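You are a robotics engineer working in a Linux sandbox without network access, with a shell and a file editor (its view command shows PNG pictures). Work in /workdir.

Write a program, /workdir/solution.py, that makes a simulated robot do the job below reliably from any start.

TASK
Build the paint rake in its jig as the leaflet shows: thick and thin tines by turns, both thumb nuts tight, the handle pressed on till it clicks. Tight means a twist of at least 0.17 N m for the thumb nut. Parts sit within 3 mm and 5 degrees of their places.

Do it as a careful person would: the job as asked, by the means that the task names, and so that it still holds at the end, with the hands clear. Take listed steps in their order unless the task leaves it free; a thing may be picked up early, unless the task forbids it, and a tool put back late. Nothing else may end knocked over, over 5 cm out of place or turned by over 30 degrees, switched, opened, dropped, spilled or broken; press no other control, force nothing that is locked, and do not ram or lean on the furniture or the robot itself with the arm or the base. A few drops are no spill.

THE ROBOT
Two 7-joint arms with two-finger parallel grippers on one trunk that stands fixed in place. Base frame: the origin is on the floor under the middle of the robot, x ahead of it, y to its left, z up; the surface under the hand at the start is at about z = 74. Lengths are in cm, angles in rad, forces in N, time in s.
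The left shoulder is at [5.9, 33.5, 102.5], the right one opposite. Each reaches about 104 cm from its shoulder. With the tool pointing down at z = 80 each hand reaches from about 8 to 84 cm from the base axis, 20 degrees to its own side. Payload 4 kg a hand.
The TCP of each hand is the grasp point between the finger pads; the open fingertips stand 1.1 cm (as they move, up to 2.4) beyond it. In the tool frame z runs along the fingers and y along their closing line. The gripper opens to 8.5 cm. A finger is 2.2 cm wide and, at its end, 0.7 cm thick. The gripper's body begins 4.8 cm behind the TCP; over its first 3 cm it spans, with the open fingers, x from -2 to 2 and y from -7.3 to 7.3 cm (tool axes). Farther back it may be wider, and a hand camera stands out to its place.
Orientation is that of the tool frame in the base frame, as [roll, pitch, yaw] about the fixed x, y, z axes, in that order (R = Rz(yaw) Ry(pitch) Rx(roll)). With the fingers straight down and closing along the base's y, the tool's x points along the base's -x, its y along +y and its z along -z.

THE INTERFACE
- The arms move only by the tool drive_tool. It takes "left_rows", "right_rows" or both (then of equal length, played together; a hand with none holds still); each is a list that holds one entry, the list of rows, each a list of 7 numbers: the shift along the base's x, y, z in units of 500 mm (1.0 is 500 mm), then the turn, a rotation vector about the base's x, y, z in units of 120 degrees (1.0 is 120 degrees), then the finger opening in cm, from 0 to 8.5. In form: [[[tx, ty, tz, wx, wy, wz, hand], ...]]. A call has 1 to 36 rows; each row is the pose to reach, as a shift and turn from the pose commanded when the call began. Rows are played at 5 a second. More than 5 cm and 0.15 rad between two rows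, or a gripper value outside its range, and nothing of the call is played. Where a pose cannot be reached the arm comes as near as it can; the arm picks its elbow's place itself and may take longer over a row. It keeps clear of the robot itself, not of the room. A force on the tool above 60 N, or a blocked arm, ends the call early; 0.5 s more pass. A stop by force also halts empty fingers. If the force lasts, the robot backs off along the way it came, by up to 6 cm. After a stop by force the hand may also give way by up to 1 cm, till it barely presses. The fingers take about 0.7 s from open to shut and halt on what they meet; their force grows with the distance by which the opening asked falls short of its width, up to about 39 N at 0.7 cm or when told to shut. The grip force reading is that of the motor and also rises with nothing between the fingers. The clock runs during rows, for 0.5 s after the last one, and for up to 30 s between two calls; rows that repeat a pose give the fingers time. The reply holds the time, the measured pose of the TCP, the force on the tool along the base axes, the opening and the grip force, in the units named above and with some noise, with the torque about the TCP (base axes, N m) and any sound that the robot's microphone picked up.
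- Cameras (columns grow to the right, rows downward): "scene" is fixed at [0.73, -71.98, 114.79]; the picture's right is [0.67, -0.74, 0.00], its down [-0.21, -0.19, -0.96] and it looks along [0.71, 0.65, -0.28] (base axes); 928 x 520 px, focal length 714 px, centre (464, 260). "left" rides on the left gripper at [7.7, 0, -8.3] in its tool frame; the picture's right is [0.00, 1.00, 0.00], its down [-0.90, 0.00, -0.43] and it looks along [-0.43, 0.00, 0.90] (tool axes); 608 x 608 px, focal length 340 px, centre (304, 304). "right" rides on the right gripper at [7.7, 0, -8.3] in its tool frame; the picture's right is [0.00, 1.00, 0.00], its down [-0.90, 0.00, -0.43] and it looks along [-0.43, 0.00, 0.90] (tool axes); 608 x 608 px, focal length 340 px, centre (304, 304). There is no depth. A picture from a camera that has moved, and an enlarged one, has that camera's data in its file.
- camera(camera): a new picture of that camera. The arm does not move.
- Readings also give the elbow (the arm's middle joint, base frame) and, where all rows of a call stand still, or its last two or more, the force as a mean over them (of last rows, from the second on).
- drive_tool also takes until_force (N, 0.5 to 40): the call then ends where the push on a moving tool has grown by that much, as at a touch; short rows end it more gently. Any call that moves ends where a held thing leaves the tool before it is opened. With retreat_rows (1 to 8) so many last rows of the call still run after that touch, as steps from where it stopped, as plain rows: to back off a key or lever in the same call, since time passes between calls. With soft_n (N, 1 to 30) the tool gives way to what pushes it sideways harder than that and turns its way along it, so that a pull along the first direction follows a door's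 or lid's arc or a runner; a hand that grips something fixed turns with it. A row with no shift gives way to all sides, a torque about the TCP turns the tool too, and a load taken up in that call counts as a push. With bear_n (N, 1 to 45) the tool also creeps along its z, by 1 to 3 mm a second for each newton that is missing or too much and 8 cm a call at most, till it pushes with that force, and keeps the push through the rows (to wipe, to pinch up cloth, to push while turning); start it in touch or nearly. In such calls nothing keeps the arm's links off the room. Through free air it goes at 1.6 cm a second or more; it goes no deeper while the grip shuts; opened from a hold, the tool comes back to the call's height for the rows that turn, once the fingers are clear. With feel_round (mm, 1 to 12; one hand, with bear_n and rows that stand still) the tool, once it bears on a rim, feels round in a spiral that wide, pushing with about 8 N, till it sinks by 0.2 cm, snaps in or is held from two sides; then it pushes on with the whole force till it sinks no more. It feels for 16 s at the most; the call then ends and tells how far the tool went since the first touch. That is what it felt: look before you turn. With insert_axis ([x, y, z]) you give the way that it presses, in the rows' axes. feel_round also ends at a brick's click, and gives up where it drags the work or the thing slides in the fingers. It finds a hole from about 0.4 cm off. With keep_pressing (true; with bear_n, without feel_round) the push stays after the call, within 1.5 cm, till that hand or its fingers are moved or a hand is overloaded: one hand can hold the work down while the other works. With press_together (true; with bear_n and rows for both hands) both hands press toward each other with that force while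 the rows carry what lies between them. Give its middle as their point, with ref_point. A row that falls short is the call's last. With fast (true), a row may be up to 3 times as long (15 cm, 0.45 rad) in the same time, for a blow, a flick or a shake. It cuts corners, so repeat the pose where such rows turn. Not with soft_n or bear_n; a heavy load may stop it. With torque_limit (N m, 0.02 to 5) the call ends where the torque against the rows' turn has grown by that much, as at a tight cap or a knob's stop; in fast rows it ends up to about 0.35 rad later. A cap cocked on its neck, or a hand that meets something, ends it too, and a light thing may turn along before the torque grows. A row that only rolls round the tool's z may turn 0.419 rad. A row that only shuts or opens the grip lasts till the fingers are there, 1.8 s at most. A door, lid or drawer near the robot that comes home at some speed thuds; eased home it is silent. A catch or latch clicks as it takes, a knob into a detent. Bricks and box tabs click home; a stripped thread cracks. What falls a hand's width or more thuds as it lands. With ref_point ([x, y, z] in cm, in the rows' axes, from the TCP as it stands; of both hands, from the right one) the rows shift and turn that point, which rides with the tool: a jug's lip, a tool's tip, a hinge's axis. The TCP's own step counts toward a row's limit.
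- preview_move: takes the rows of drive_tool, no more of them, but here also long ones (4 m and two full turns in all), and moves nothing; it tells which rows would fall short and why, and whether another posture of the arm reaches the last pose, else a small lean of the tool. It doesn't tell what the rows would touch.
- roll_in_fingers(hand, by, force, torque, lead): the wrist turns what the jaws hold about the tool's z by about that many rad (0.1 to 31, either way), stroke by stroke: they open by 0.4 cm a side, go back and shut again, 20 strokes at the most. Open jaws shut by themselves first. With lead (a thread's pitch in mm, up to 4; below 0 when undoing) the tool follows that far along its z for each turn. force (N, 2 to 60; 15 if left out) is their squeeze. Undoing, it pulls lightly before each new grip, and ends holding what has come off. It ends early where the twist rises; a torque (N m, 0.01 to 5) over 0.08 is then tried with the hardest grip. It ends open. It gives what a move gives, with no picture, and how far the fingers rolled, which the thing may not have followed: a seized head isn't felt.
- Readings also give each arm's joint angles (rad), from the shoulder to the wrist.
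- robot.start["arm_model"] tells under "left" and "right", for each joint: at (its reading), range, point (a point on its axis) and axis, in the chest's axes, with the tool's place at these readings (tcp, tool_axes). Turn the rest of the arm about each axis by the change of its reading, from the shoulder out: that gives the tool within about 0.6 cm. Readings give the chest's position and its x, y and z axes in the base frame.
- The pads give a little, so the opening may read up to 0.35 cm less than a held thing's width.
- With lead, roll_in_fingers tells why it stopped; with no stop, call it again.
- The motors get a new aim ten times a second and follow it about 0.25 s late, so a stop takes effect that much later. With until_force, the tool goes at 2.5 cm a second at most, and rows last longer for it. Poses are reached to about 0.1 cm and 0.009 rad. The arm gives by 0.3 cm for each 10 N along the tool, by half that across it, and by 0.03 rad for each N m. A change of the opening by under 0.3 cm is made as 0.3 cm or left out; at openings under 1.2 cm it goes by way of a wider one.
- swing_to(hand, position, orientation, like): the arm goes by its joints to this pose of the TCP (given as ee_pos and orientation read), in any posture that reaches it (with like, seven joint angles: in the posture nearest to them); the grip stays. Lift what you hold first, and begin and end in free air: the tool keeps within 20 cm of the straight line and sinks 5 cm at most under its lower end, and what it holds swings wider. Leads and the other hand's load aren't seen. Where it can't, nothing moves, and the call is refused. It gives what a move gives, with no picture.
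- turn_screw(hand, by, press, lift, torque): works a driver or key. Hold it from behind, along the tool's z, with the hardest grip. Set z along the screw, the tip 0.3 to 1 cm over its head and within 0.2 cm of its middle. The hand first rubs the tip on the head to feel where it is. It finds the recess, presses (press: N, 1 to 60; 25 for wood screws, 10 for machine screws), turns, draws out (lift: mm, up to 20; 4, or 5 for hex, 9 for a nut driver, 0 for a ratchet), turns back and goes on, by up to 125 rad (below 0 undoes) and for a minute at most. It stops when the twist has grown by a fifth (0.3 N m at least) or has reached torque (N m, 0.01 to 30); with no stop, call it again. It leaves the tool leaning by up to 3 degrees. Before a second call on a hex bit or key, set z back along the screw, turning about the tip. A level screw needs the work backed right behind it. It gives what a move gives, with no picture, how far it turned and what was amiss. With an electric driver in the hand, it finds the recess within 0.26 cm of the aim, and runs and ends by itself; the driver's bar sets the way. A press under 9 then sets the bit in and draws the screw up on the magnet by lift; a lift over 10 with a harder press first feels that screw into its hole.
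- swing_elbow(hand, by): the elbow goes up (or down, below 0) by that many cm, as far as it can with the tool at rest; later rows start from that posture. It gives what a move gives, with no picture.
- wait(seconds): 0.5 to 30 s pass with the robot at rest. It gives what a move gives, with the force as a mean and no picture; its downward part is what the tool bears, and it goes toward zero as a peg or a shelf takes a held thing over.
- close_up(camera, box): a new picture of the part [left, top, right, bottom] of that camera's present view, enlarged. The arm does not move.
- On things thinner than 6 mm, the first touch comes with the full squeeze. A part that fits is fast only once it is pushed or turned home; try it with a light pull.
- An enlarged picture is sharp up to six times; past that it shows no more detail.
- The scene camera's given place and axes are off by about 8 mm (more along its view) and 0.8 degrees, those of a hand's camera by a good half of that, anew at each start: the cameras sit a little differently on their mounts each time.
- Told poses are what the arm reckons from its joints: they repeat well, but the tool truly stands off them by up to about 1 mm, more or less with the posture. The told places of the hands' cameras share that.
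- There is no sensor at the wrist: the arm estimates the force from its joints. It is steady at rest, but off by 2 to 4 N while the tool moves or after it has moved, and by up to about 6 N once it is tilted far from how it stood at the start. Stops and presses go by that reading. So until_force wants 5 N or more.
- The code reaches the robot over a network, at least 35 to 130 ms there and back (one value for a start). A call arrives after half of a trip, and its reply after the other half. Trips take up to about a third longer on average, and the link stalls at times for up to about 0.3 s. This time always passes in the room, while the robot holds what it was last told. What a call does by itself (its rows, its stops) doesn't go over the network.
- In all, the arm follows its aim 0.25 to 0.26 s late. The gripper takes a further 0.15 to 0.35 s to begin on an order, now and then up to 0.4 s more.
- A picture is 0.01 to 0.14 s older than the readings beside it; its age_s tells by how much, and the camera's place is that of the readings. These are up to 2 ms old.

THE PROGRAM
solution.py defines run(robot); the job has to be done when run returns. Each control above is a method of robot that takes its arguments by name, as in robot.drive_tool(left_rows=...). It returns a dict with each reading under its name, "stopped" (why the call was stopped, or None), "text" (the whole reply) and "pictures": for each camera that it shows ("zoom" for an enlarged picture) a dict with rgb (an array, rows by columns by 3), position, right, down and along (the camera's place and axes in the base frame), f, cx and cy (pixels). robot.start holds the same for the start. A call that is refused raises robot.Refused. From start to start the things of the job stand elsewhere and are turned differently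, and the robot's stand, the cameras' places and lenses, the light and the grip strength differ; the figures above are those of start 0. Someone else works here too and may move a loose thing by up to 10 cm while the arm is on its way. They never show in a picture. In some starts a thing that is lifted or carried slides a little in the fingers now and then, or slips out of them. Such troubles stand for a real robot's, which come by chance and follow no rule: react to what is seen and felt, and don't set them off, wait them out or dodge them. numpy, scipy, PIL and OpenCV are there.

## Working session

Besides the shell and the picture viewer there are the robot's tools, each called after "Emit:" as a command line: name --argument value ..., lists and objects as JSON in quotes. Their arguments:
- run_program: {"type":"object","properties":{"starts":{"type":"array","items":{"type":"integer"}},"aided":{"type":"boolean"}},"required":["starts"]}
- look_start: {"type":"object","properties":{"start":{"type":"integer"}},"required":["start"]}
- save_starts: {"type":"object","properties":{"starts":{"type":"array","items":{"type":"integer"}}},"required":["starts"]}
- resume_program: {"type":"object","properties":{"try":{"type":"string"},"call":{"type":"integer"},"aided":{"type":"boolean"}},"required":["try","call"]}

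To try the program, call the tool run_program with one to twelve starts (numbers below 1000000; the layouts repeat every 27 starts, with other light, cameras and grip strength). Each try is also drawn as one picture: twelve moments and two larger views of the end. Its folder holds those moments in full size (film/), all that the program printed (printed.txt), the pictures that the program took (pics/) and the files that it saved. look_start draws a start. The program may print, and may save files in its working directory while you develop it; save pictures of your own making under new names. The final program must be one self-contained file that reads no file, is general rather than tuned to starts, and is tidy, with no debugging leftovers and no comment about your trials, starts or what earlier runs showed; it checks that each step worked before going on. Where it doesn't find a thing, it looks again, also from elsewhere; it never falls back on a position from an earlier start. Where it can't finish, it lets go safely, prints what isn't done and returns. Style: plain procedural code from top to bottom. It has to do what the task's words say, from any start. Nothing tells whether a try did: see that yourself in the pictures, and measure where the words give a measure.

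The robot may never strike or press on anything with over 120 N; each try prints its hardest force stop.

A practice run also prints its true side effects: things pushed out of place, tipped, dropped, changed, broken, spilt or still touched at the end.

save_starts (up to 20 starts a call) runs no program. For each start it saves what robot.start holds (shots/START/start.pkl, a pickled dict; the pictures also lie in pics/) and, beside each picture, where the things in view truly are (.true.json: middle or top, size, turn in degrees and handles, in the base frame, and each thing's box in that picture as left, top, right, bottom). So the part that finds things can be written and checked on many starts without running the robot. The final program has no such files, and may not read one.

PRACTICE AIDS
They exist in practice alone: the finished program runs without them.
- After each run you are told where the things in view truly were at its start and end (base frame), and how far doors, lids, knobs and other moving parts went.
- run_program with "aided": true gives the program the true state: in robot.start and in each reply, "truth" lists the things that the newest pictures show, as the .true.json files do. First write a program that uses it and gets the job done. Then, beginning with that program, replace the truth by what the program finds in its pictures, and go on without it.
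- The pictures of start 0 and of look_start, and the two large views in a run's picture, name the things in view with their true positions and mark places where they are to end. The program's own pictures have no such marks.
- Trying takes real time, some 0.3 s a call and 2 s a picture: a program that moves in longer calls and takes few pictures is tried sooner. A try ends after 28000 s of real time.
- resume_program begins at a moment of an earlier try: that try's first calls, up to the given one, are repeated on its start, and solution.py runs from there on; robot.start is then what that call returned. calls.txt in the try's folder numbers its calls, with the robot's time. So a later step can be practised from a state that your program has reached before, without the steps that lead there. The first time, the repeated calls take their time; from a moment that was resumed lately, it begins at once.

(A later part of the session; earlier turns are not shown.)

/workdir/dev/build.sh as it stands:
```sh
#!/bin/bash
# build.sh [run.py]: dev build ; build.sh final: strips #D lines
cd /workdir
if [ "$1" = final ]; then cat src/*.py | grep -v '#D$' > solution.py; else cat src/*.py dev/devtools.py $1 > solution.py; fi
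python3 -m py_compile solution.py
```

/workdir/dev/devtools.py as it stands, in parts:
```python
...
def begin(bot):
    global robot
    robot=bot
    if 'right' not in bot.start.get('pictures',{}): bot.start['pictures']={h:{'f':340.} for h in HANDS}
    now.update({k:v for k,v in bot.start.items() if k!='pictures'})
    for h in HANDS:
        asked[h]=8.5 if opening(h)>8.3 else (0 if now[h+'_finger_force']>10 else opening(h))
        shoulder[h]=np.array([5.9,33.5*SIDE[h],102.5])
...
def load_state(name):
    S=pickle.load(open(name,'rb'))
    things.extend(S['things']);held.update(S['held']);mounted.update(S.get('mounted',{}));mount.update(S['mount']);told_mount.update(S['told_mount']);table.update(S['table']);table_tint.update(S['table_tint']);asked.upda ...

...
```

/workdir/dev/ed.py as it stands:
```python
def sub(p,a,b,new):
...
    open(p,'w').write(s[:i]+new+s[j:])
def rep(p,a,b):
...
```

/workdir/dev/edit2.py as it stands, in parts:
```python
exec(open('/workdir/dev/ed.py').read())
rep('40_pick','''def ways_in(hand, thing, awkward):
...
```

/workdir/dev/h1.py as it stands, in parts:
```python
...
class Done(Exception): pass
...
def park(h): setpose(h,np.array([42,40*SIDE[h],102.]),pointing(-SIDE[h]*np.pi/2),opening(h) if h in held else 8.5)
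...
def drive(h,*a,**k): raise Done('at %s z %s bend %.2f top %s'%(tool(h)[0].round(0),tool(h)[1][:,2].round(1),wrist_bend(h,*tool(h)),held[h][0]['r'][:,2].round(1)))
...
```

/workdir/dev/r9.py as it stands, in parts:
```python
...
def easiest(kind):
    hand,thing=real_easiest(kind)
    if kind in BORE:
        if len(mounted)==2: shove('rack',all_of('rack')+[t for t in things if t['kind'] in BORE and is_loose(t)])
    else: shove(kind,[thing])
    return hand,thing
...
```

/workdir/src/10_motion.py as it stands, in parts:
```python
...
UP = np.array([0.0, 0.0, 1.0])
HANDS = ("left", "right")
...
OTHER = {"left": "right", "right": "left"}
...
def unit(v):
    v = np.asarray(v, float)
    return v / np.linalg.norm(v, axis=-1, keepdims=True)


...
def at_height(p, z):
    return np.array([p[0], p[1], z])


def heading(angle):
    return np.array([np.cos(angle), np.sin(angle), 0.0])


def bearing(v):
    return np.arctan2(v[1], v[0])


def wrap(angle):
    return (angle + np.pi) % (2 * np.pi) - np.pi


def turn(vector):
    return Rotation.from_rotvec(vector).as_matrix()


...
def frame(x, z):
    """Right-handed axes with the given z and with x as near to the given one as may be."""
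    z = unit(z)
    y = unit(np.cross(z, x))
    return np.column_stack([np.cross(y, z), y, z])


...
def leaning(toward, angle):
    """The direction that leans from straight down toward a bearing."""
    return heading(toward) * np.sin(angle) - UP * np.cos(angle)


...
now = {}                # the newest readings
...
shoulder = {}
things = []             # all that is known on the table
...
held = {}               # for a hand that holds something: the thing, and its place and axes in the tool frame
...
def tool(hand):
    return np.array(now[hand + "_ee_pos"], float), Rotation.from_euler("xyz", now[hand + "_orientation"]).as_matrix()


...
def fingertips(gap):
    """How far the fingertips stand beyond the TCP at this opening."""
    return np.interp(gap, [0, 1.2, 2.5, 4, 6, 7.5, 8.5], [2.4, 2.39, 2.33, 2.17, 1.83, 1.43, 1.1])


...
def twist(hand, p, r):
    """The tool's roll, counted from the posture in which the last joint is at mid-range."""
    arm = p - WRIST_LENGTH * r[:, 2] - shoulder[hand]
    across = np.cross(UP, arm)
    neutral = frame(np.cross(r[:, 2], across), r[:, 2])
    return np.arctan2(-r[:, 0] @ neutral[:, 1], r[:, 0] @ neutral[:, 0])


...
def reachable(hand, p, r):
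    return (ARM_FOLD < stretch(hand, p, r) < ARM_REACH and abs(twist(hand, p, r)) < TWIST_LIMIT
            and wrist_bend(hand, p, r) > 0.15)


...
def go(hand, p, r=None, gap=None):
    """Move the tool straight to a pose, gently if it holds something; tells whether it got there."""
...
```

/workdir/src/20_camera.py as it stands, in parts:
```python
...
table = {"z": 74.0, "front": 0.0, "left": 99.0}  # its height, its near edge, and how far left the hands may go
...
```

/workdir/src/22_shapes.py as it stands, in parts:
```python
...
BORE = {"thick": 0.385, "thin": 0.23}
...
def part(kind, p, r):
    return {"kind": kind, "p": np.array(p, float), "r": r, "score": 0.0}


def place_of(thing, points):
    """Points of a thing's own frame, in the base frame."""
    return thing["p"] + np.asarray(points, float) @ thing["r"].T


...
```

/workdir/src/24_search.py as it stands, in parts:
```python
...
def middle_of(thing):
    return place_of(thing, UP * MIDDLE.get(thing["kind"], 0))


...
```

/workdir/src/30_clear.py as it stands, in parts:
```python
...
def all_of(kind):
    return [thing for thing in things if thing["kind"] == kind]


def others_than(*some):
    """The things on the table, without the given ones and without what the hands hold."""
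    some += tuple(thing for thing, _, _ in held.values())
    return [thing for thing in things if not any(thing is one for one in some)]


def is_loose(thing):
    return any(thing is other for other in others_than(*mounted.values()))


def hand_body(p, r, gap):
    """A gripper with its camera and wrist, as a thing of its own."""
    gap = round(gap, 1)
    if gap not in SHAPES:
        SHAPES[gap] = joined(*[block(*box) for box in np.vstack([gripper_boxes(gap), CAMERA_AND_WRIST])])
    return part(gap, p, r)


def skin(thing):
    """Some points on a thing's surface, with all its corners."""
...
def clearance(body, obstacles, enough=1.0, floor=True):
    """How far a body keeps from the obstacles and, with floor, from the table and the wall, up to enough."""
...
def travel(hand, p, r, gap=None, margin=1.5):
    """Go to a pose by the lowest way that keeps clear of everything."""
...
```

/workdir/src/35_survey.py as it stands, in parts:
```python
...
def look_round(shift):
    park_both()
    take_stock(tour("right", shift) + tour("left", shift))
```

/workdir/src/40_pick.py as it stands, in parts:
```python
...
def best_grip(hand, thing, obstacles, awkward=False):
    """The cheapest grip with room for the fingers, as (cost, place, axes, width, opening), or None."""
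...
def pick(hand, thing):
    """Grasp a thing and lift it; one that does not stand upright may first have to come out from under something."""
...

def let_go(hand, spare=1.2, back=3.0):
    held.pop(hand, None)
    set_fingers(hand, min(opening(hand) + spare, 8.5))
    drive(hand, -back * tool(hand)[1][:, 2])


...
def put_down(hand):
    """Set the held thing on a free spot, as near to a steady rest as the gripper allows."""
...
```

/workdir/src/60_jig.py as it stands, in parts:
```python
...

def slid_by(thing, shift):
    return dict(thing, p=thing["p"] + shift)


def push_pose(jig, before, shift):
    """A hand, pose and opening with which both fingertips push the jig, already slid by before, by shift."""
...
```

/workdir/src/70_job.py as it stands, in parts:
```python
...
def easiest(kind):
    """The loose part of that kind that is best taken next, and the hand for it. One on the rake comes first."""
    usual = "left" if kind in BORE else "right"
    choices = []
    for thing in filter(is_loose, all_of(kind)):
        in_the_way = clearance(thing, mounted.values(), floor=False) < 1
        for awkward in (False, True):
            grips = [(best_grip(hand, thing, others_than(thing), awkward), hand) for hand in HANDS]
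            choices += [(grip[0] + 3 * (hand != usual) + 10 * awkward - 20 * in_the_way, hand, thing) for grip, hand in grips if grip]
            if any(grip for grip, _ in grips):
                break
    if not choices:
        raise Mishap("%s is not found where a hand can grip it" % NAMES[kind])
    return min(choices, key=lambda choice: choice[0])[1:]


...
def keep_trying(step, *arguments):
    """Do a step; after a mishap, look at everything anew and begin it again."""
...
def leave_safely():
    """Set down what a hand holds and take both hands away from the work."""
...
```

View /workdir/dev/m.png

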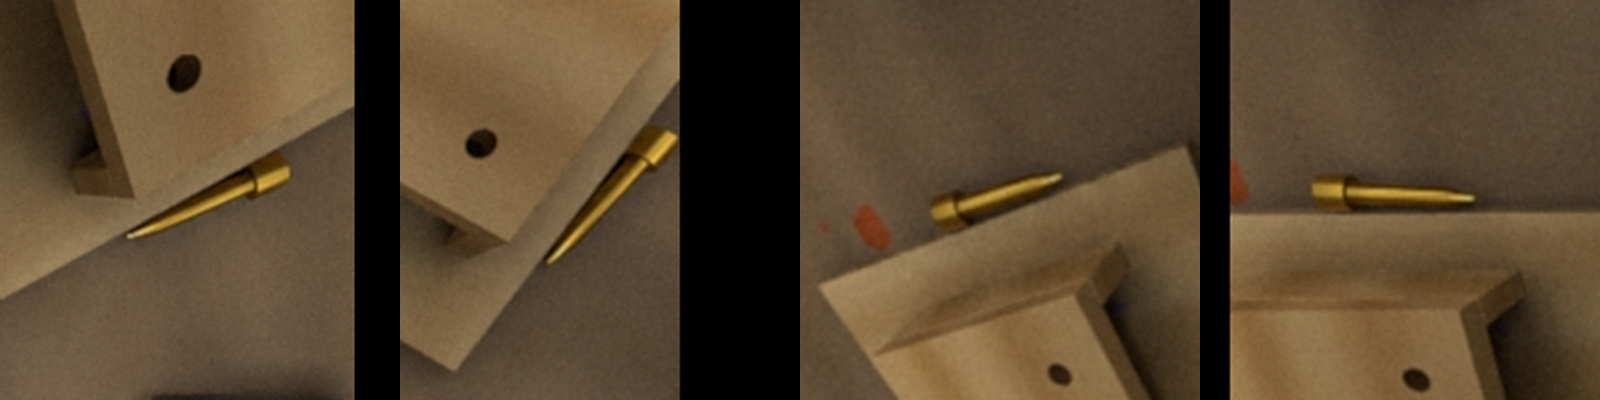

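```bash
cd /workdir && cat dev/ed.py && python3 - <<'EOF'
exec(open('/workdir/dev/ed.py').read())
rep('40_pick','''def let_go(hand''','''def drag_clear(thing):
    """Press shut fingertips on a part that lies too close to something, and drag it to where it can be gripped."""
    points, obstacles = skin(thing), others_than(thing)
    top = at_height(points[points[:, 2] > points[:, 2].max() - 0.1].mean(axis=0), points[:, 2].max())
    hand = min(HANDS, key=lambda hand: np.linalg.norm(top - shoulder[hand]))
    ways = [heading(k * np.pi / 6) for k in range(12)]
    grips = [best_grip(hand, slid_by(thing, 1.5 * way), obstacles) for way in ways]
    ways = [ways[k] for k in sorted(filter(grips.__getitem__, range(12)), key=lambda k: grips[k][0])]
    for way, behind, facing in product(ways, (0.7, 0.3, 0), (1, -1)):
        p, r = top - behind * way + fingertips(0) * UP, frame(facing * way, -UP)
        if reachable(hand, p + 3 * way + 4 * UP, r) and reachable(hand, p + 4 * UP, r) and all(
                clearance(hand_body(p + k * way, r, 0), obstacles, floor=False) > 0.1 for k in range(4)):
            log('  drag',thing['kind'],top,'way',way,behind,facing) #D
            park(OTHER[hand])
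            travel(hand, p + 4 * UP, r, 0)
            settle(hand, p + 2 * UP, r, [(0, 0, 2)], 0.06, 3)
            if drive(hand, -2.3 * UP, step=0.2, until_force=6)["stopped"]:
                drive(hand, 3 * way, step=0.2, bear_n=6)
            drive(hand, 4 * UP)
            return


def let_go(hand''')
rep('70_job','''    if not choices:
        raise''','''    if not choices:
        for thing in list(filter(is_loose, all_of(kind)))[:1]:
            drag_clear(thing)
        raise''')
rep('60_jig','''def slid_by(thing, shift):
    return dict(thing, p=thing["p"] + shift)


''','')
rep('22_shapes','''def place_of(thing''','''def slid_by(thing, shift):
    return dict(thing, p=thing["p"] + shift)


def place_of(thing''')
EOF
cat > dev/k2.py <<'EOF'
exec(open('/workdir/dev/h1.py').read().split("CASES=")[0])
exec(open('/workdir/dev/devtools.py').read().split("def save_state")[1].split("class Sab")[0].join(["def save_state",""]))
load_state('/workdir/runs/042_start89/state5.pkl'); held.clear()
now['left_opening']=now['right_opening']=8.5; park('left');park('right')
log=print
def settle(*a): raise Done('ok')
t=[t for t in all_of('thick') if is_loose(t)][0]
def trial(t,tag):
    t0=time.time(); park('left');park('right')
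    try: print(tag,'grip',easiest(t['kind'])[0])
    except (Done,Mishap) as e: print(tag,e,'%.0fs'%(time.time()-t0))
trial(t,'real')
things[:]=[x for x in things if not (x['kind'] in BORE and is_loose(x)) or x['kind']=='thin']
for stand,pts in (('rack',[(-11,0),(0,8.5),(0,-8.5),(11,0)]),('jig',[(0,3.96),(0,-3.96),(10,3.96),(13.48,0)]),('board',[(13,0),(0,10)])):
  S=all_of(stand)[0]
  for u,v in pts:
    n=np.array([np.sign(u),0,0.]) if v==0 else np.array([0,np.sign(v),0.]); a=np.cross(UP,n)
    z=unit(S['r']@(a+0.1*n)+0.12*UP); head=place_of(S,np.array([u,v,0])+0.63*n); head[2]=table['z']+0.62
    t=part('thick',head-0.5*z,frame(UP,z)); things.append(t); trial(t,(stand,u,v)); things.pop()
EOF
python3 dev/k2.py both
```

```text
def sub(p,a,b,new):
    p='/workdir/src/'+p+('' if p.endswith('.py') else '.py'); s=open(p).read(); i=s.index(a); j=s.index(b,i) if b else len(s)
    open(p,'w').write(s[:i]+new+s[j:])
def rep(p,a,b):
    p='/workdir/src/'+p+('' if p.endswith('.py') else '.py'); s=open(p).read(); assert a in s,(p,a); open(p,'w').write(s.replace(a,b))
real a thick tine is not found where a hand can grip it 1s
('rack', -11, 0) a thick tine is not found where a hand can grip it 0s
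  drag thick [56.37 27.73 75.28] way [-1.  0.  0.] 0.7 -1
('rack', 0, 8.5) ok 1s
  drag thick [74.72 28.17 75.28] way [ 0.87 -0.5   0.  ] 0.7 1
('rack', 0, -8.5) ok 1s
('rack', 11, 0) a thick tine is not found where a hand can grip it 0s
('jig', 0, 3.96) a thick tine is not found where a hand can grip it 1s
('jig', 0, -3.96) a thick tine is not found where a hand can grip it 1s
('jig', 10, 3.96) a thick tine is not found where a hand can grip it 1s
('jig', 13.48, 0) a thick tine is not found where a hand can grip it 0s
  drag thick [ 67.84 -19.07  75.27] way [0. 1. 0.] 0.3 1
('board', 13, 0) ok 0s
  drag thick [ 58.96 -34.02  75.28] way [-1.  0.  0.] 0.7 -1
('board', 0, 10) ok 1s
```

```bash
cd /workdir && python3 - <<'EOF'
exec(open('/workdir/dev/ed.py').read())
sub('40_pick','def drag_clear','            log(','''def drag_clear(thing):
    """Press shut fingertips on a part that lies too close to something to be gripped, and drag it toward free room."""
    points, obstacles = skin(thing), others_than(thing)
    top = at_height(points[points[:, 2] > points[:, 2].max() - 0.1].mean(axis=0), points[:, 2].max())
    hand = min(HANDS, key=lambda hand: np.linalg.norm(top - shoulder[hand]))

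    def room(way):
        return sum(clearance(slid_by(thing, k * way + lift * UP), obstacles, 4, floor=False)
                   for k, lift in product((1, 2, 3), (0, 3)))

    ways = sorted((heading(k * np.pi / 6) for k in range(12)), key=room, reverse=True)[:4]
    for way, behind, facing in product(ways, (0.7, 0.3, 0), (1, -1)):
        p, r = top - behind * way + fingertips(0) * UP, frame(facing * way, -UP)
        if reachable(hand, p + 3 * way + 4 * UP, r) and reachable(hand, p + 4 * UP, r) and all(
                clearance(hand_body(p + k * way, r, 0), obstacles, floor=False) > 0.05 for k in range(4)):
''')
EOF
python3 dev/k2.py both
```

```text
  drag thick [66.44 16.33 75.32] way [-0. -1.  0.] 0.7 1
real ok 0s
  drag thick [65.77 16.27 75.28] way [-0. -1.  0.] 0.7 1
('rack', -11, 0) ok 0s
  drag thick [56.37 27.73 75.28] way [-1.  0.  0.] 0.7 -1
('rack', 0, 8.5) ok 0s
  drag thick [74.72 28.17 75.28] way [0.87 0.5  0.  ] 0.7 1
('rack', 0, -8.5) ok 0s
  drag thick [65.32 39.62 75.28] way [0. 1. 0.] 0.7 1
('rack', 11, 0) ok 0s
  drag thick [53.33 -1.25 75.27] way [-0.87  0.5   0.  ] 0.7 1
('jig', 0, 3.96) ok 1s
  drag thick [61.58 -5.48 75.28] way [ 0.87 -0.5   0.  ] 0.7 1
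('jig', 0, -3.96) ok 1s
  drag thick [58.3   7.43 75.27] way [-0.87  0.5   0.  ] 0.7 -1
('jig', 10, 3.96) ok 0s
('jig', 13.48, 0) a thick tine is not found where a hand can grip it 0s
  drag thick [ 67.84 -19.07  75.27] way [0. 1. 0.] 0.7 1
('board', 13, 0) ok 0s
  drag thick [ 58.96 -34.02  75.28] way [-1.  0.  0.] 0.7 -1
('board', 0, 10) ok 0s
```

```bash
cd /workdir && python3 - <<'EOF'
exec(open('/workdir/dev/ed.py').read())
sub('40_pick','    for way, behind, facing in product','def let_go','''    for lean, way, behind, facing in product((0, 0.25), ways, (0.7, 0.3, 0), (1, -1)):
        r = frame(facing * way, leaning(bearing(-way), lean))
        p = top - behind * way - fingertips(0) * r[:, 2] + 1.1 * lean * UP
        if all(reachable(hand, p + k * way + 4 * UP, r)
               and clearance(hand_body(p + k * way, r, 0), obstacles, floor=False) > 0.05 for k in range(4)):
            log('  drag',thing['kind'],top,'way',way,behind,facing,lean) #D
            park(OTHER[hand])
            travel(hand, p + 4 * UP, r, 0)
            settle(hand, p + 2 * UP, r, [(0, 0, 2)], 0.06, 3)
            if drive(hand, -2.8 * UP, step=0.2, until_force=6)["stopped"]:
                drive(hand, 3 * way, step=0.2, bear_n=6)
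            drive(hand, 4 * UP)
            return


''')
EOF
python3 dev/k2.py both | grep -A1 -B1 13.48
cat > dev/r10.py <<'EOF'
MAX_MISHAPS=16
def lying(kind): return [t for t in all_of(kind) if is_loose(t) and abs(t['r'][2,2])<0.5]
def flush(kind,stand,u,v):
    h='left'; park('right')
    if not lying(kind):
        pick(*easiest(kind)); put_down(*held); look_round(0)
    t=lying(kind)[0]; S=all_of(stand)[0]
    n=S['r']@(np.array([np.sign(u),0,0.]) if v==0 else np.array([0,np.sign(v),0.])); edge=place_of(S,(u,v,0))
    pick(h,t); _,gp,gr=held[h]
    opts=[]
    for sgn in (1,-1):
        a=sgn*np.cross(UP,n); R=turn(UP*wrap(bearing(a)-bearing(t['r'][:,2]))); r=R@tool(h)[1]
        p=at_height(edge+3.2*n,tool(h)[0][2]-5.0)
        opts.append((abs(twist(h,p,r)),p,r))
    _,p,r=min(opts,key=lambda o:o[0])
    travel(h,p+8*UP,r); go(h,p+2*UP,r); drive(h,-2.2*UP,step=.3,until_force=6); let_go(h,1.0,6)
    c=middle_of(t)
    opts=[frame(s*n,-UP) for s in (1,-1)]; r=max(opts,key=lambda r:reachable(h,c+4*UP,r)+0.1*r[:,0]@n)
    p=at_height(c+2.6*n,table['z']+0.15+fingertips(1.0))
    go(h,tool(h)[0]+4*UP); go(h,p+10*UP,r,1.0); settle(h,p,r,tries=3)
    drive(h,-n*((p-edge)@n-1.1-0.9),step=0.1,until_force=10); drive(h,1.5*n); drive(h,8*UP)
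    things[:]=others_than(t); look_round(0)
    for k in range(3):
        t=lying(kind)[0]; g=[best_grip(h,t,others_than(t),a) for a in (False,True)]
        print(kind,stand,'off edge: tip,head',((place_of(t,[(0,0,-4),(0,0,.5)])-edge)@n).round(2),'grips',[bool(x) for x in g])
        if any(g) and k: break
        drag_clear(t); look_round(0)
def run(bot):
    begin(bot); keep_trying(survey)
    jig=all_of('jig')[0]; side=-3.96*np.sign(jig['r'][0,1])
    rack=all_of('rack')[0]; end=-11*np.sign(rack['r'][1,0])
    for a in [('thick','rack',end,0),('thick','jig',0,side),('thin','rack',0,-8.5*np.sign(rack['r'][0,1])),('thin','jig',3,side)]:
        try: flush(*a)
        except Exception as e: print('fail',a,repr(e)); leave_safely(); look_round(0)
    leave_safely()
EOF
dev/build.sh dev/r10.py
```

```text
  drag thick [64.31  9.02 75.28] way [0.5  0.87 0.  ] 0.3 1 0.25
('jig', 13.48, 0) ok 0s
  drag thick [ 67.84 -19.07  75.27] way [0. 1. 0.] 0.7 1 0
```

Emit:
run_program --starts '[89]'

```text
start 89: the program ran to its end; ended at 1577 s after 921 calls; force stops 3, the hardest at 84 N; side effects: none; picture: runs/043_start89/film.png
truly, at the start (base frame, cm): rake jig middle [59.3, 0.0, 77.3], turned 59.0 degrees; rake spine middle [62.0, -33.5, 77.1], turned -84.0 degrees; thick tine middle [62.5, 21.4, 77.6], turned -90.0 degrees; thin tine middle [67.5, 34.6, 77.6], turned -90.0 degrees; thick tine middle [62.5, 34.6, 77.6], turned -90.0 degrees; thin tine middle [67.5, 25.8, 77.6], turned -90.0 degrees; thick tine middle [67.5, 30.2, 77.6], turned -90.0 degrees; thin tine middle [62.5, 25.8, 77.6], turned -90.0 degrees; thick tine middle [62.5, 30.2, 77.6], turned -90.0 degrees; clamp bar middle [67.8, -32.9, 76.1], turned -84.0 degrees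; thumb nut middle [77.0, -25.4, 75.5], turned 105.0 degrees; thumb nut middle [75.2, -30.1, 75.5], turned -84.0 degrees; rake handle middle [74.8, -35.7, 76.3], turned -98.0 degrees; parts board middle [65.5, 28.0, 76.5], turned -90.0 degrees
truly, at the end (base frame, cm): rake jig middle [59.3, 0.0, 77.3], turned 59.0 degrees; rake spine middle [62.0, -33.5, 77.1], turned -84.0 degrees; thick tine middle [56.4, 4.1, 74.5], turned -35.0 degrees; thin tine middle [67.5, 34.6, 77.6], turned -90.0 degrees; thick tine middle [62.5, 34.6, 77.6], turned -90.0 degrees; thin tine middle [67.5, 25.8, 77.6], turned -90.0 degrees; thick tine middle [67.5, 30.2, 77.6], turned -90.0 degrees; thin tine middle [56.1, 5.0, 74.4], turned -71.0 degrees; thick tine middle [62.5, 30.2, 77.6], turned -90.0 degrees; clamp bar middle [67.8, -32.9, 76.1], turned -84.0 degrees; thumb nut middle [77.0, -25.4, 75.5], turned 105.0 degrees; thumb nut middle [75.2, -30.1, 75.5], turned -84.0 degrees; rake handle middle [74.8, -35.7, 76.3], turned -98.0 degrees; parts board middle [65.5, 28.0, 76.5], turned -90.0 degrees; paint-stained t-shirt middle [71.0, 53.5, 79.4], its own corners (two of the hem, then the upper outer ends) [[73.1, 62.8, 74.2], [72.7, 59.2, 74.1], [63.2, 63.3, 76.1], [69.4, 63.0, 74.2]], the middle of its top edge [71.2, 48.6, 83.9], 12% lying open; parts board middle [69.4, -32.7, 74.4], turned -84.0 degrees
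thick rack off edge: tip,head [2.84 2.92] grips [False, False]
thick rack off edge: tip,head [3.01 3.06] grips [False, True]
thick jig off edge: tip,head [0.36 0.73] grips [False, False]
thick jig off edge: tip,head [1.8  2.09] grips [True, True]
thin rack off edge: tip,head [0.55 0.39] grips [False, False]
thin rack off edge: tip,head [2.1 1.9] grips [True, True]
thin jig off edge: tip,head [0.54 1.55] grips [True, True]
fail ('thin', 'jig', 3, np.float64(3.96)) IndexError('list index out of range')
```

```bash
cd /workdir && grep -n "drag\|above\|MISHAP\|put down\|bear_n\|leant\|stopped in" runs/043_start89/log.txt | cut -c1-330; grep "stock thi" runs/043_start89/log.txt | grep -v " 79\.\| 78\.9"
```

```text
30:  put down thick from [62.41 21.34 84.03] at [53.   18.   73.95] z [-0.02  0.   -1.  ]
31:  call drive_tool {'until_force': 6} t 101.1 left [53.06 18.04 80.61] F [ 1.  -0.7  2.1] op 1.2 stopped in row 14 (left hand): the force on the tool changed ["stopped in row 14 (left hand): the force on the tool changed by as much as was asked; the commanded pose now lies on the row's line, as far along as the tool got"]
53:  call drive_tool {'until_force': 6} t 189.4 left [65.63 13.87 78.79] F [1.5 2.1 1.1] op 0.68 stopped in row 4 (left hand): the force on the tool changed  ["stopped in row 4 (left hand): the force on the tool changed by as much as was asked; the commanded pose now lies on the row's line, as far along as the tool got"]
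54:  call drive_tool {} t 196.8 left [65.86 11.38 83.04] F [0.4 2.1 3.7] op 1.08 stopped in row 4 (left hand): the force on the tool passed i ['stopped in row 4 (left hand): the force on the tool passed its limit at 80 N (the readings are from after the stop); the commanded pose is now the measured one']
55:  call drive_tool {} t 197.9 left [66.32 11.49 83.01] F [3.8 0.4 2.7] op 2.2 stopped in row 3 (left hand): the force on the tool passed i ['stopped in row 3 (left hand): the force on the tool passed its limit at 84 N (the readings are from after the stop); the commanded pose is now the measured one']
56:  call drive_tool {} t 199.1 left [66.17 11.54 83.05] F [-3.3  2.   6.2] op 1.08 stopped in row 3 (left hand): the force on the tool passed i ['stopped in row 3 (left hand): the force on the tool passed its limit at 80 N (the readings are from after the stop); the commanded pose is now the measured one']
74:  drag thick [67.66 14.03 75.16] way [1. 0. 0.] 0.3 1 0
75:  call drive_tool {'until_force': 6} t 286.9 left [67.48 14.05 77.76] F [1.4 0.6 0.9] op 0.0 stopped in row 11 (left hand): the force on the tool changed ["stopped in row 11 (left hand): the force on the tool changed by as much as was asked; the commanded pose now lies on the row's line, as far along as the tool got"]
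76:  call drive_tool {'bear_n': 6} t 290.6 left [70.46 13.84 77.55] F [-2.4 -0.4  6.6] op 0.0  []
117:  drag thick [55.25  2.24 75.16] way [-0.87  0.5   0.  ] 0.7 -1 0
118:  call drive_tool {'until_force': 6} t 508.3 left [55.85  1.88 77.59] F [ 0.6 -0.8  0.8] op 0.0 stopped in row 14 (left hand): the force on the tool changed ["stopped in row 14 (left hand): the force on the tool changed by as much as was asked; the commanded pose now lies on the row's line, as far along as the tool got"]
119:  call drive_tool {'bear_n': 6} t 512.0 left [53.53  3.37 77.62] F [3.2 0.4 6.1] op 0.0  []
141:  put down thin from [62.48 25.71 84.14] at [53.   18.   73.95] z [ 0.01 -0.01 -1.  ]
165:  call drive_tool {'until_force': 6} t 726.4 left [53.89 27.98 76.47] F [-0.4 -1.   2.4] op 0.4 stopped in row 8 (left hand): the force on the tool changed  ["stopped in row 8 (left hand): the force on the tool changed by as much as was asked; the commanded pose now lies on the row's line, as far along as the tool got"]
184:  drag thin [56.69 30.27 75.18] way [-1.  0.  0.] 0.7 -1 0
185:  call drive_tool {'until_force': 6} t 850.5 left [57.4  30.27 77.59] F [ 0.7 -1.3  1. ] op 0.0 stopped in row 13 (left hand): the force on the tool changed ["stopped in row 13 (left hand): the force on the tool changed by as much as was asked; the commanded pose now lies on the row's line, as far along as the tool got"]
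186:  call drive_tool {'bear_n': 6} t 854.2 left [54.39 30.26 77.59] F [1.8 0.  5.4] op 0.0  []
210:  call drive_tool {'until_force': 10} t 986.8 left [54.84  6.03 76.51] F [-1.   1.5 -1. ] op 1.0 stopped in row 32 (left hand): the force on the tool changed ["stopped in row 32 (left hand): the force on the tool changed by as much as was asked; the commanded pose now lies on the row's line, as far along as the tool got"]
234:  drag thin [54.97  3.34 76.31] way [-0.87  0.5   0.  ] 0.7 -1 0
  stock thick [56.02 18.32 75.26] [0.94 0.16 0.31] yaw-176 s0.81
  stock thick [67.09 14.06 74.49] [ 1.   -0.02  0.06] yaw-133 s0.77
  stock thick [69.71 13.92 74.53] [ 1.   -0.01  0.07] yaw-134 s0.78
  stock thick [55.6   2.74 74.49] [-0.58 -0.81  0.08] yaw-14 s0.81
  stock thick [54.57  3.7  74.64] [-0.56 -0.82  0.09] yaw84 s0.74
  stock thick [54.56  3.67 74.59] [-0.56 -0.82  0.07] yaw43 s0.70
  stock thin [49.75 17.53 74.61] [-0.97 -0.19  0.15] yaw-40 s0.70
  stock thick [54.58  3.69 74.6 ] [-0.56 -0.83  0.07] yaw-19 s0.72
  stock thin [56.64 29.68 74.48] [0.04 0.99 0.1 ] yaw-148 s0.69
  stock thick [54.58  3.69 74.64] [-0.56 -0.83  0.08] yaw-24 s0.73
  stock thin [55.13 29.55 74.46] [0.05 0.99 0.1 ] yaw-44 s0.69
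  stock thick [55.58  2.82 74.58] [-0.55 -0.83  0.08] yaw29 s0.87
  stock thin [55.4   3.85 75.4 ] [-0.66 -0.67  0.34] yaw38 s0.62
  stock thick [55.25  3.23 75.36] [-0.6  -0.74  0.3 ] yaw72 s0.61
  stock thin [83.47 -1.86 76.57] [-0.19 -0.76  0.62] yaw95 s0.53
  stock thick [55.33  3.01 74.75] [-0.58 -0.81  0.09] yaw56 s0.69
```

View /workdir/runs/043_start89/film.png

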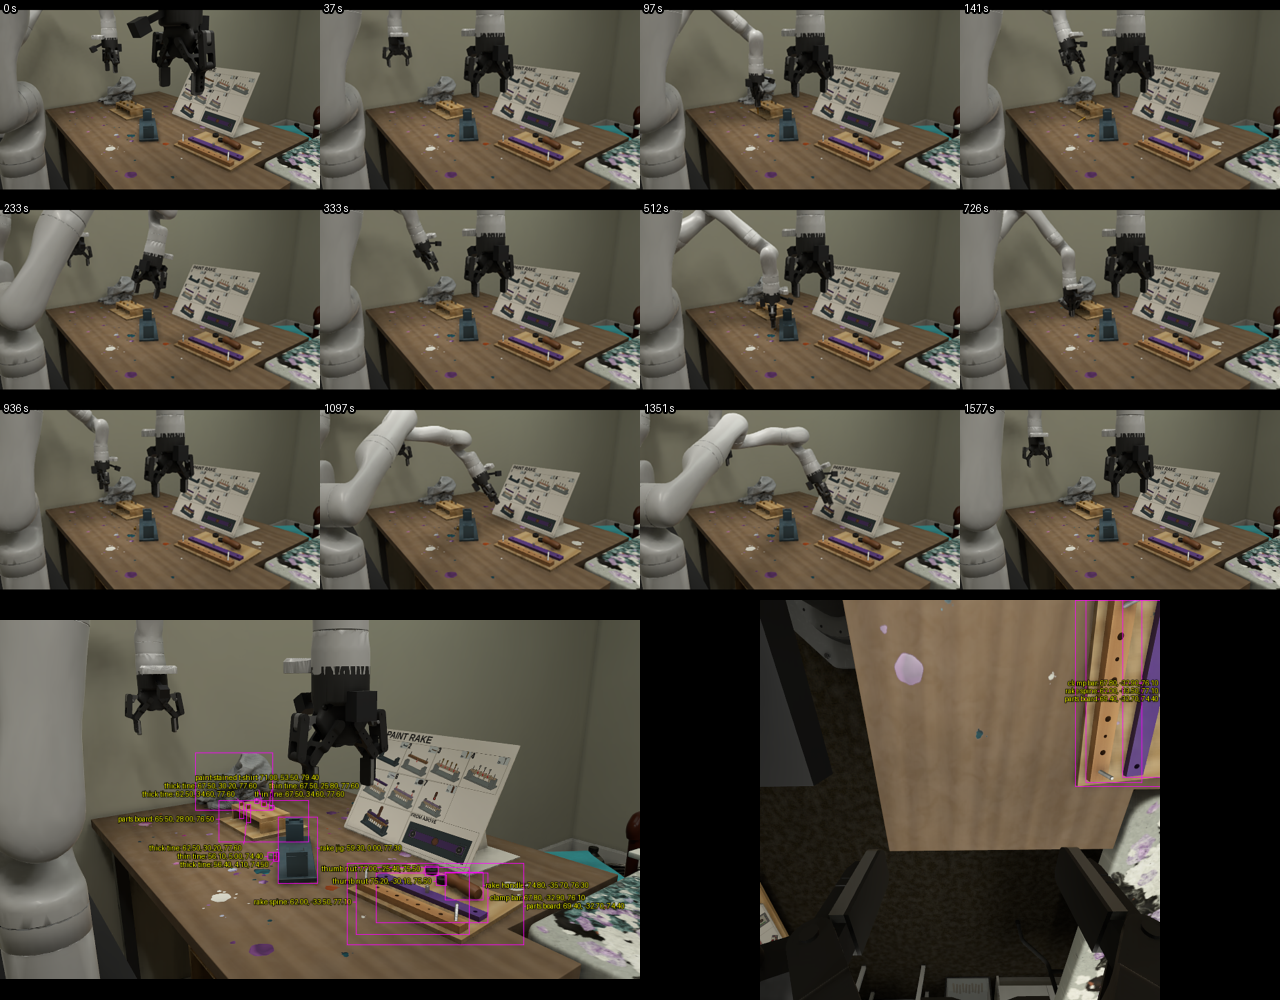

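```bash
cd /workdir && cp -r src src_bak_043 && awk 'length>120 && !/#D$/ {print FILENAME":"FNR": "$0}' src/*.py; grep -n "Mishap(\|NAMES" src/*.py | grep -v "^src/10_motion.py:.*class" | cut -c1-190; python3 -c "import pyflakes" 2>&1; python3 -c "import pycodestyle" 2>&1
```

```text
src/10_motion.py:192:         twists = [twist(hand, p0 + (p - p0) * k, turn(lean * k) @ r0 @ turn(-UP * roll * k)) for k in np.linspace(0, 1, 21)]
src/20_camera.py:8: told_mount = {}                                 # each camera's told place and axes on the tool, and the told places' bias
src/20_camera.py:36:             "told_axes": Rotation.from_matrix(np.column_stack([shot["right"], shot["down"], shot["along"]])).as_matrix()}
src/20_camera.py:52:     solved = np.linalg.lstsq(terms, np.concatenate([view["told_at"] - view["tool"][0] for view in views]), rcond=None)[0]
src/20_camera.py:77:     return as_view(hand, call("close_up", camera=hand, box=[u - half, v - half, u + half, v + half])["pictures"]["zoom"])
src/22_shapes.py:91:     "clamp": joined(block((-11.77, -1.28, 0.02), (11.77, 1.28, 0.99)), lathe(0, [(0.39, 1.0), (0.39, 2.29), (0.28, 2.4)]),
src/22_shapes.py:93:     "nut": joined(lathe(0, [(1.158, 0), (1.235, 0.085), (1.235, 1.115), (1.158, 1.2)]), hole(0, 0.333, 0, -1), hole(0, 0.333, 1.2, 1)),
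src/23_fit.py:82:         change = trials[(nearness[np.arange(len(motion)), tick].sum(axis=1) - (trials @ stiffness * trials).sum(axis=1) / 4).argmax()]
src/24_search.py:70:     return np.nan_to_num(np.take_along_axis(layers, count // 2, 0) + np.take_along_axis(layers, (count - 1) // 2, 0))[0] / 2
src/24_search.py:144:         turns = [level @ turn([0, pitch, 0]) @ turn([roll, 0, 0]) for pitch in ((0, 0.3, -0.3) if len(heights) > 1 else [0])
src/24_search.py:147:         turns = [level] + [turn(heading(a) * tilt) for tilt, step in ((0.7, 1.05), (1.57, 0.8)) for a in np.arange(0, 3.1 / tilt * 1.4, step)]
src/24_search.py:149:         turns = [frame(UP, end * heading(yaw) + rise * UP) for rise in ((0.13, 0.45, -0.2) if kind in BORE else (0, 0.4, -0.4))
src/24_search.py:169:         return any(other["kind"] in ("rack", "spine") and distance_to(other, neck) < 0 and abs(own(other, neck)[0, 0]) < 8.5
src/35_survey.py:125:              for view in view_from(hand, target, 24, outward + 0.6 * np.sin(side), leaning(outward + side, lean), radius)]
src/40_pick.py:49:     leans, sides = ((0.3, 0.6, 0.85, 1.1), np.arange(8) * np.pi / 4) if awkward else ((0.15, 0.3, 0.45), (0, 0.7, -0.7, 1.6, -1.6))
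src/40_pick.py:50:     return [way for way in faces if way[2] < -0.7] + [-UP] + [leaning(outward + side, lean) for lean in leans for side in sides]
src/40_pick.py:62:         spots_on += [((0, 0, z), 2.7) for z in (5.0, 6.8)] if kind == "handle" else [((0, 0, 0.5), 1.2), ((0, 0, -3.2), width)]
src/40_pick.py:79:             cost = 3 * angle_between(z, -UP) + 3 * (not ready_to_mount(thing, r)) + 0.3 * x[1] * SIDE[hand] + 0.15 * roll ** 2
src/40_pick.py:307:         r = frame(UP, heading(aside - SIDE[giver] * np.pi / 2)) @ turn(UP * roll * np.pi / 8) @ frame([1, 1, 0], apart).T
src/60_jig.py:13:     return all(clearance(hand_body(place_of(jig, (u, 0, 12)), pointing(yaw), NUT_GAP), all_of("leaflet"), 5) > 2 + margin
src/70_job.py:18:             choices += [(grip[0] + 3 * (hand != usual) + 10 * awkward - 20 * in_the_way, hand, thing) for grip, hand in grips if grip]
src/70_job.py:124:     steps = [("find the parts", survey), ("keep the handle from rolling off", secure_handle), ("lay the spine in the jig", lay_in, "spine", 0)]
src/10_motion.py:106:        raise Mishap("a call was refused: %s" % refusal)
src/10_motion.py:111:            raise Mishap("the %s slipped out of the fingers" % held.pop(hand)[0]["kind"])
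src/30_clear.py:105:        raise Mishap("no free way for the %s hand" % hand)
src/30_clear.py:110:            raise Mishap("the %s hand was stopped on its way" % hand)
src/35_survey.py:39:        raise Mishap("the %s hand was stopped on its way" % hand)
src/40_pick.py:147:        raise Mishap("the %s is not seen in the fingers" % thing["kind"])
src/40_pick.py:162:    raise Mishap("the fingers met something beside the %s" % beside)
src/40_pick.py:175:            raise Mishap("no room to grip the %s" % thing["kind"])
src/40_pick.py:180:            raise Mishap("the %s is not where it was" % thing["kind"])
src/40_pick.py:191:        raise Mishap("the fingers missed the %s" % thing["kind"])
src/40_pick.py:291:        raise Mishap("no free spot for %s" % NAMES[thing["kind"]])
src/50_seat.py:58:        raise Mishap("the place of the %s is out of reach" % kind)
src/50_seat.py:86:        raise Mishap("the %s is not where it was" % base["kind"])
src/50_seat.py:103:    raise Mishap("the %s does not go into its place" % kind)
src/55_fasten.py:16:        raise Mishap("a nut is not seen on its stud")
src/55_fasten.py:91:            raise Mishap("a nut is not down on the clamp bar")
src/55_fasten.py:94:    raise Mishap("the nuts do not come tight")
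src/55_fasten.py:118:        raise Mishap("the handle does not click")
src/60_jig.py:56:    raise Mishap("no free way to slide the jig")
src/60_jig.py:67:        raise Mishap("the jig is not where it was")
src/60_jig.py:105:        raise Mishap("the jig does not slide to where it should")
src/70_job.py:5:NAMES = {"spine": "the spine", "thick": "a thick tine", "thin": "a thin tine", "clamp": "the clamp bar",
src/70_job.py:24:        raise Mishap("%s is not found where a hand can grip it" % NAMES[kind])
src/70_job.py:43:    raise Mishap("%s cannot be gripped the right way" % NAMES[kind])
src/70_job.py:54:        raise Mishap("%s does not sit right" % NAMES[kind])
src/70_job.py:62:        raise Mishap("the jig is not found")
src/70_job.py:87:            raise Mishap("%s is not seen in its place" % NAMES[kind])
Traceback (most recent call last):
  File "<string>", line 1, in <module>
    import pyflakes
ModuleNotFoundError: No module named 'pyflakes'
Traceback (most recent call last):
  File "<string>", line 1, in <module>
    import pycodestyle
ModuleNotFoundError: No module named 'pycodestyle'
```

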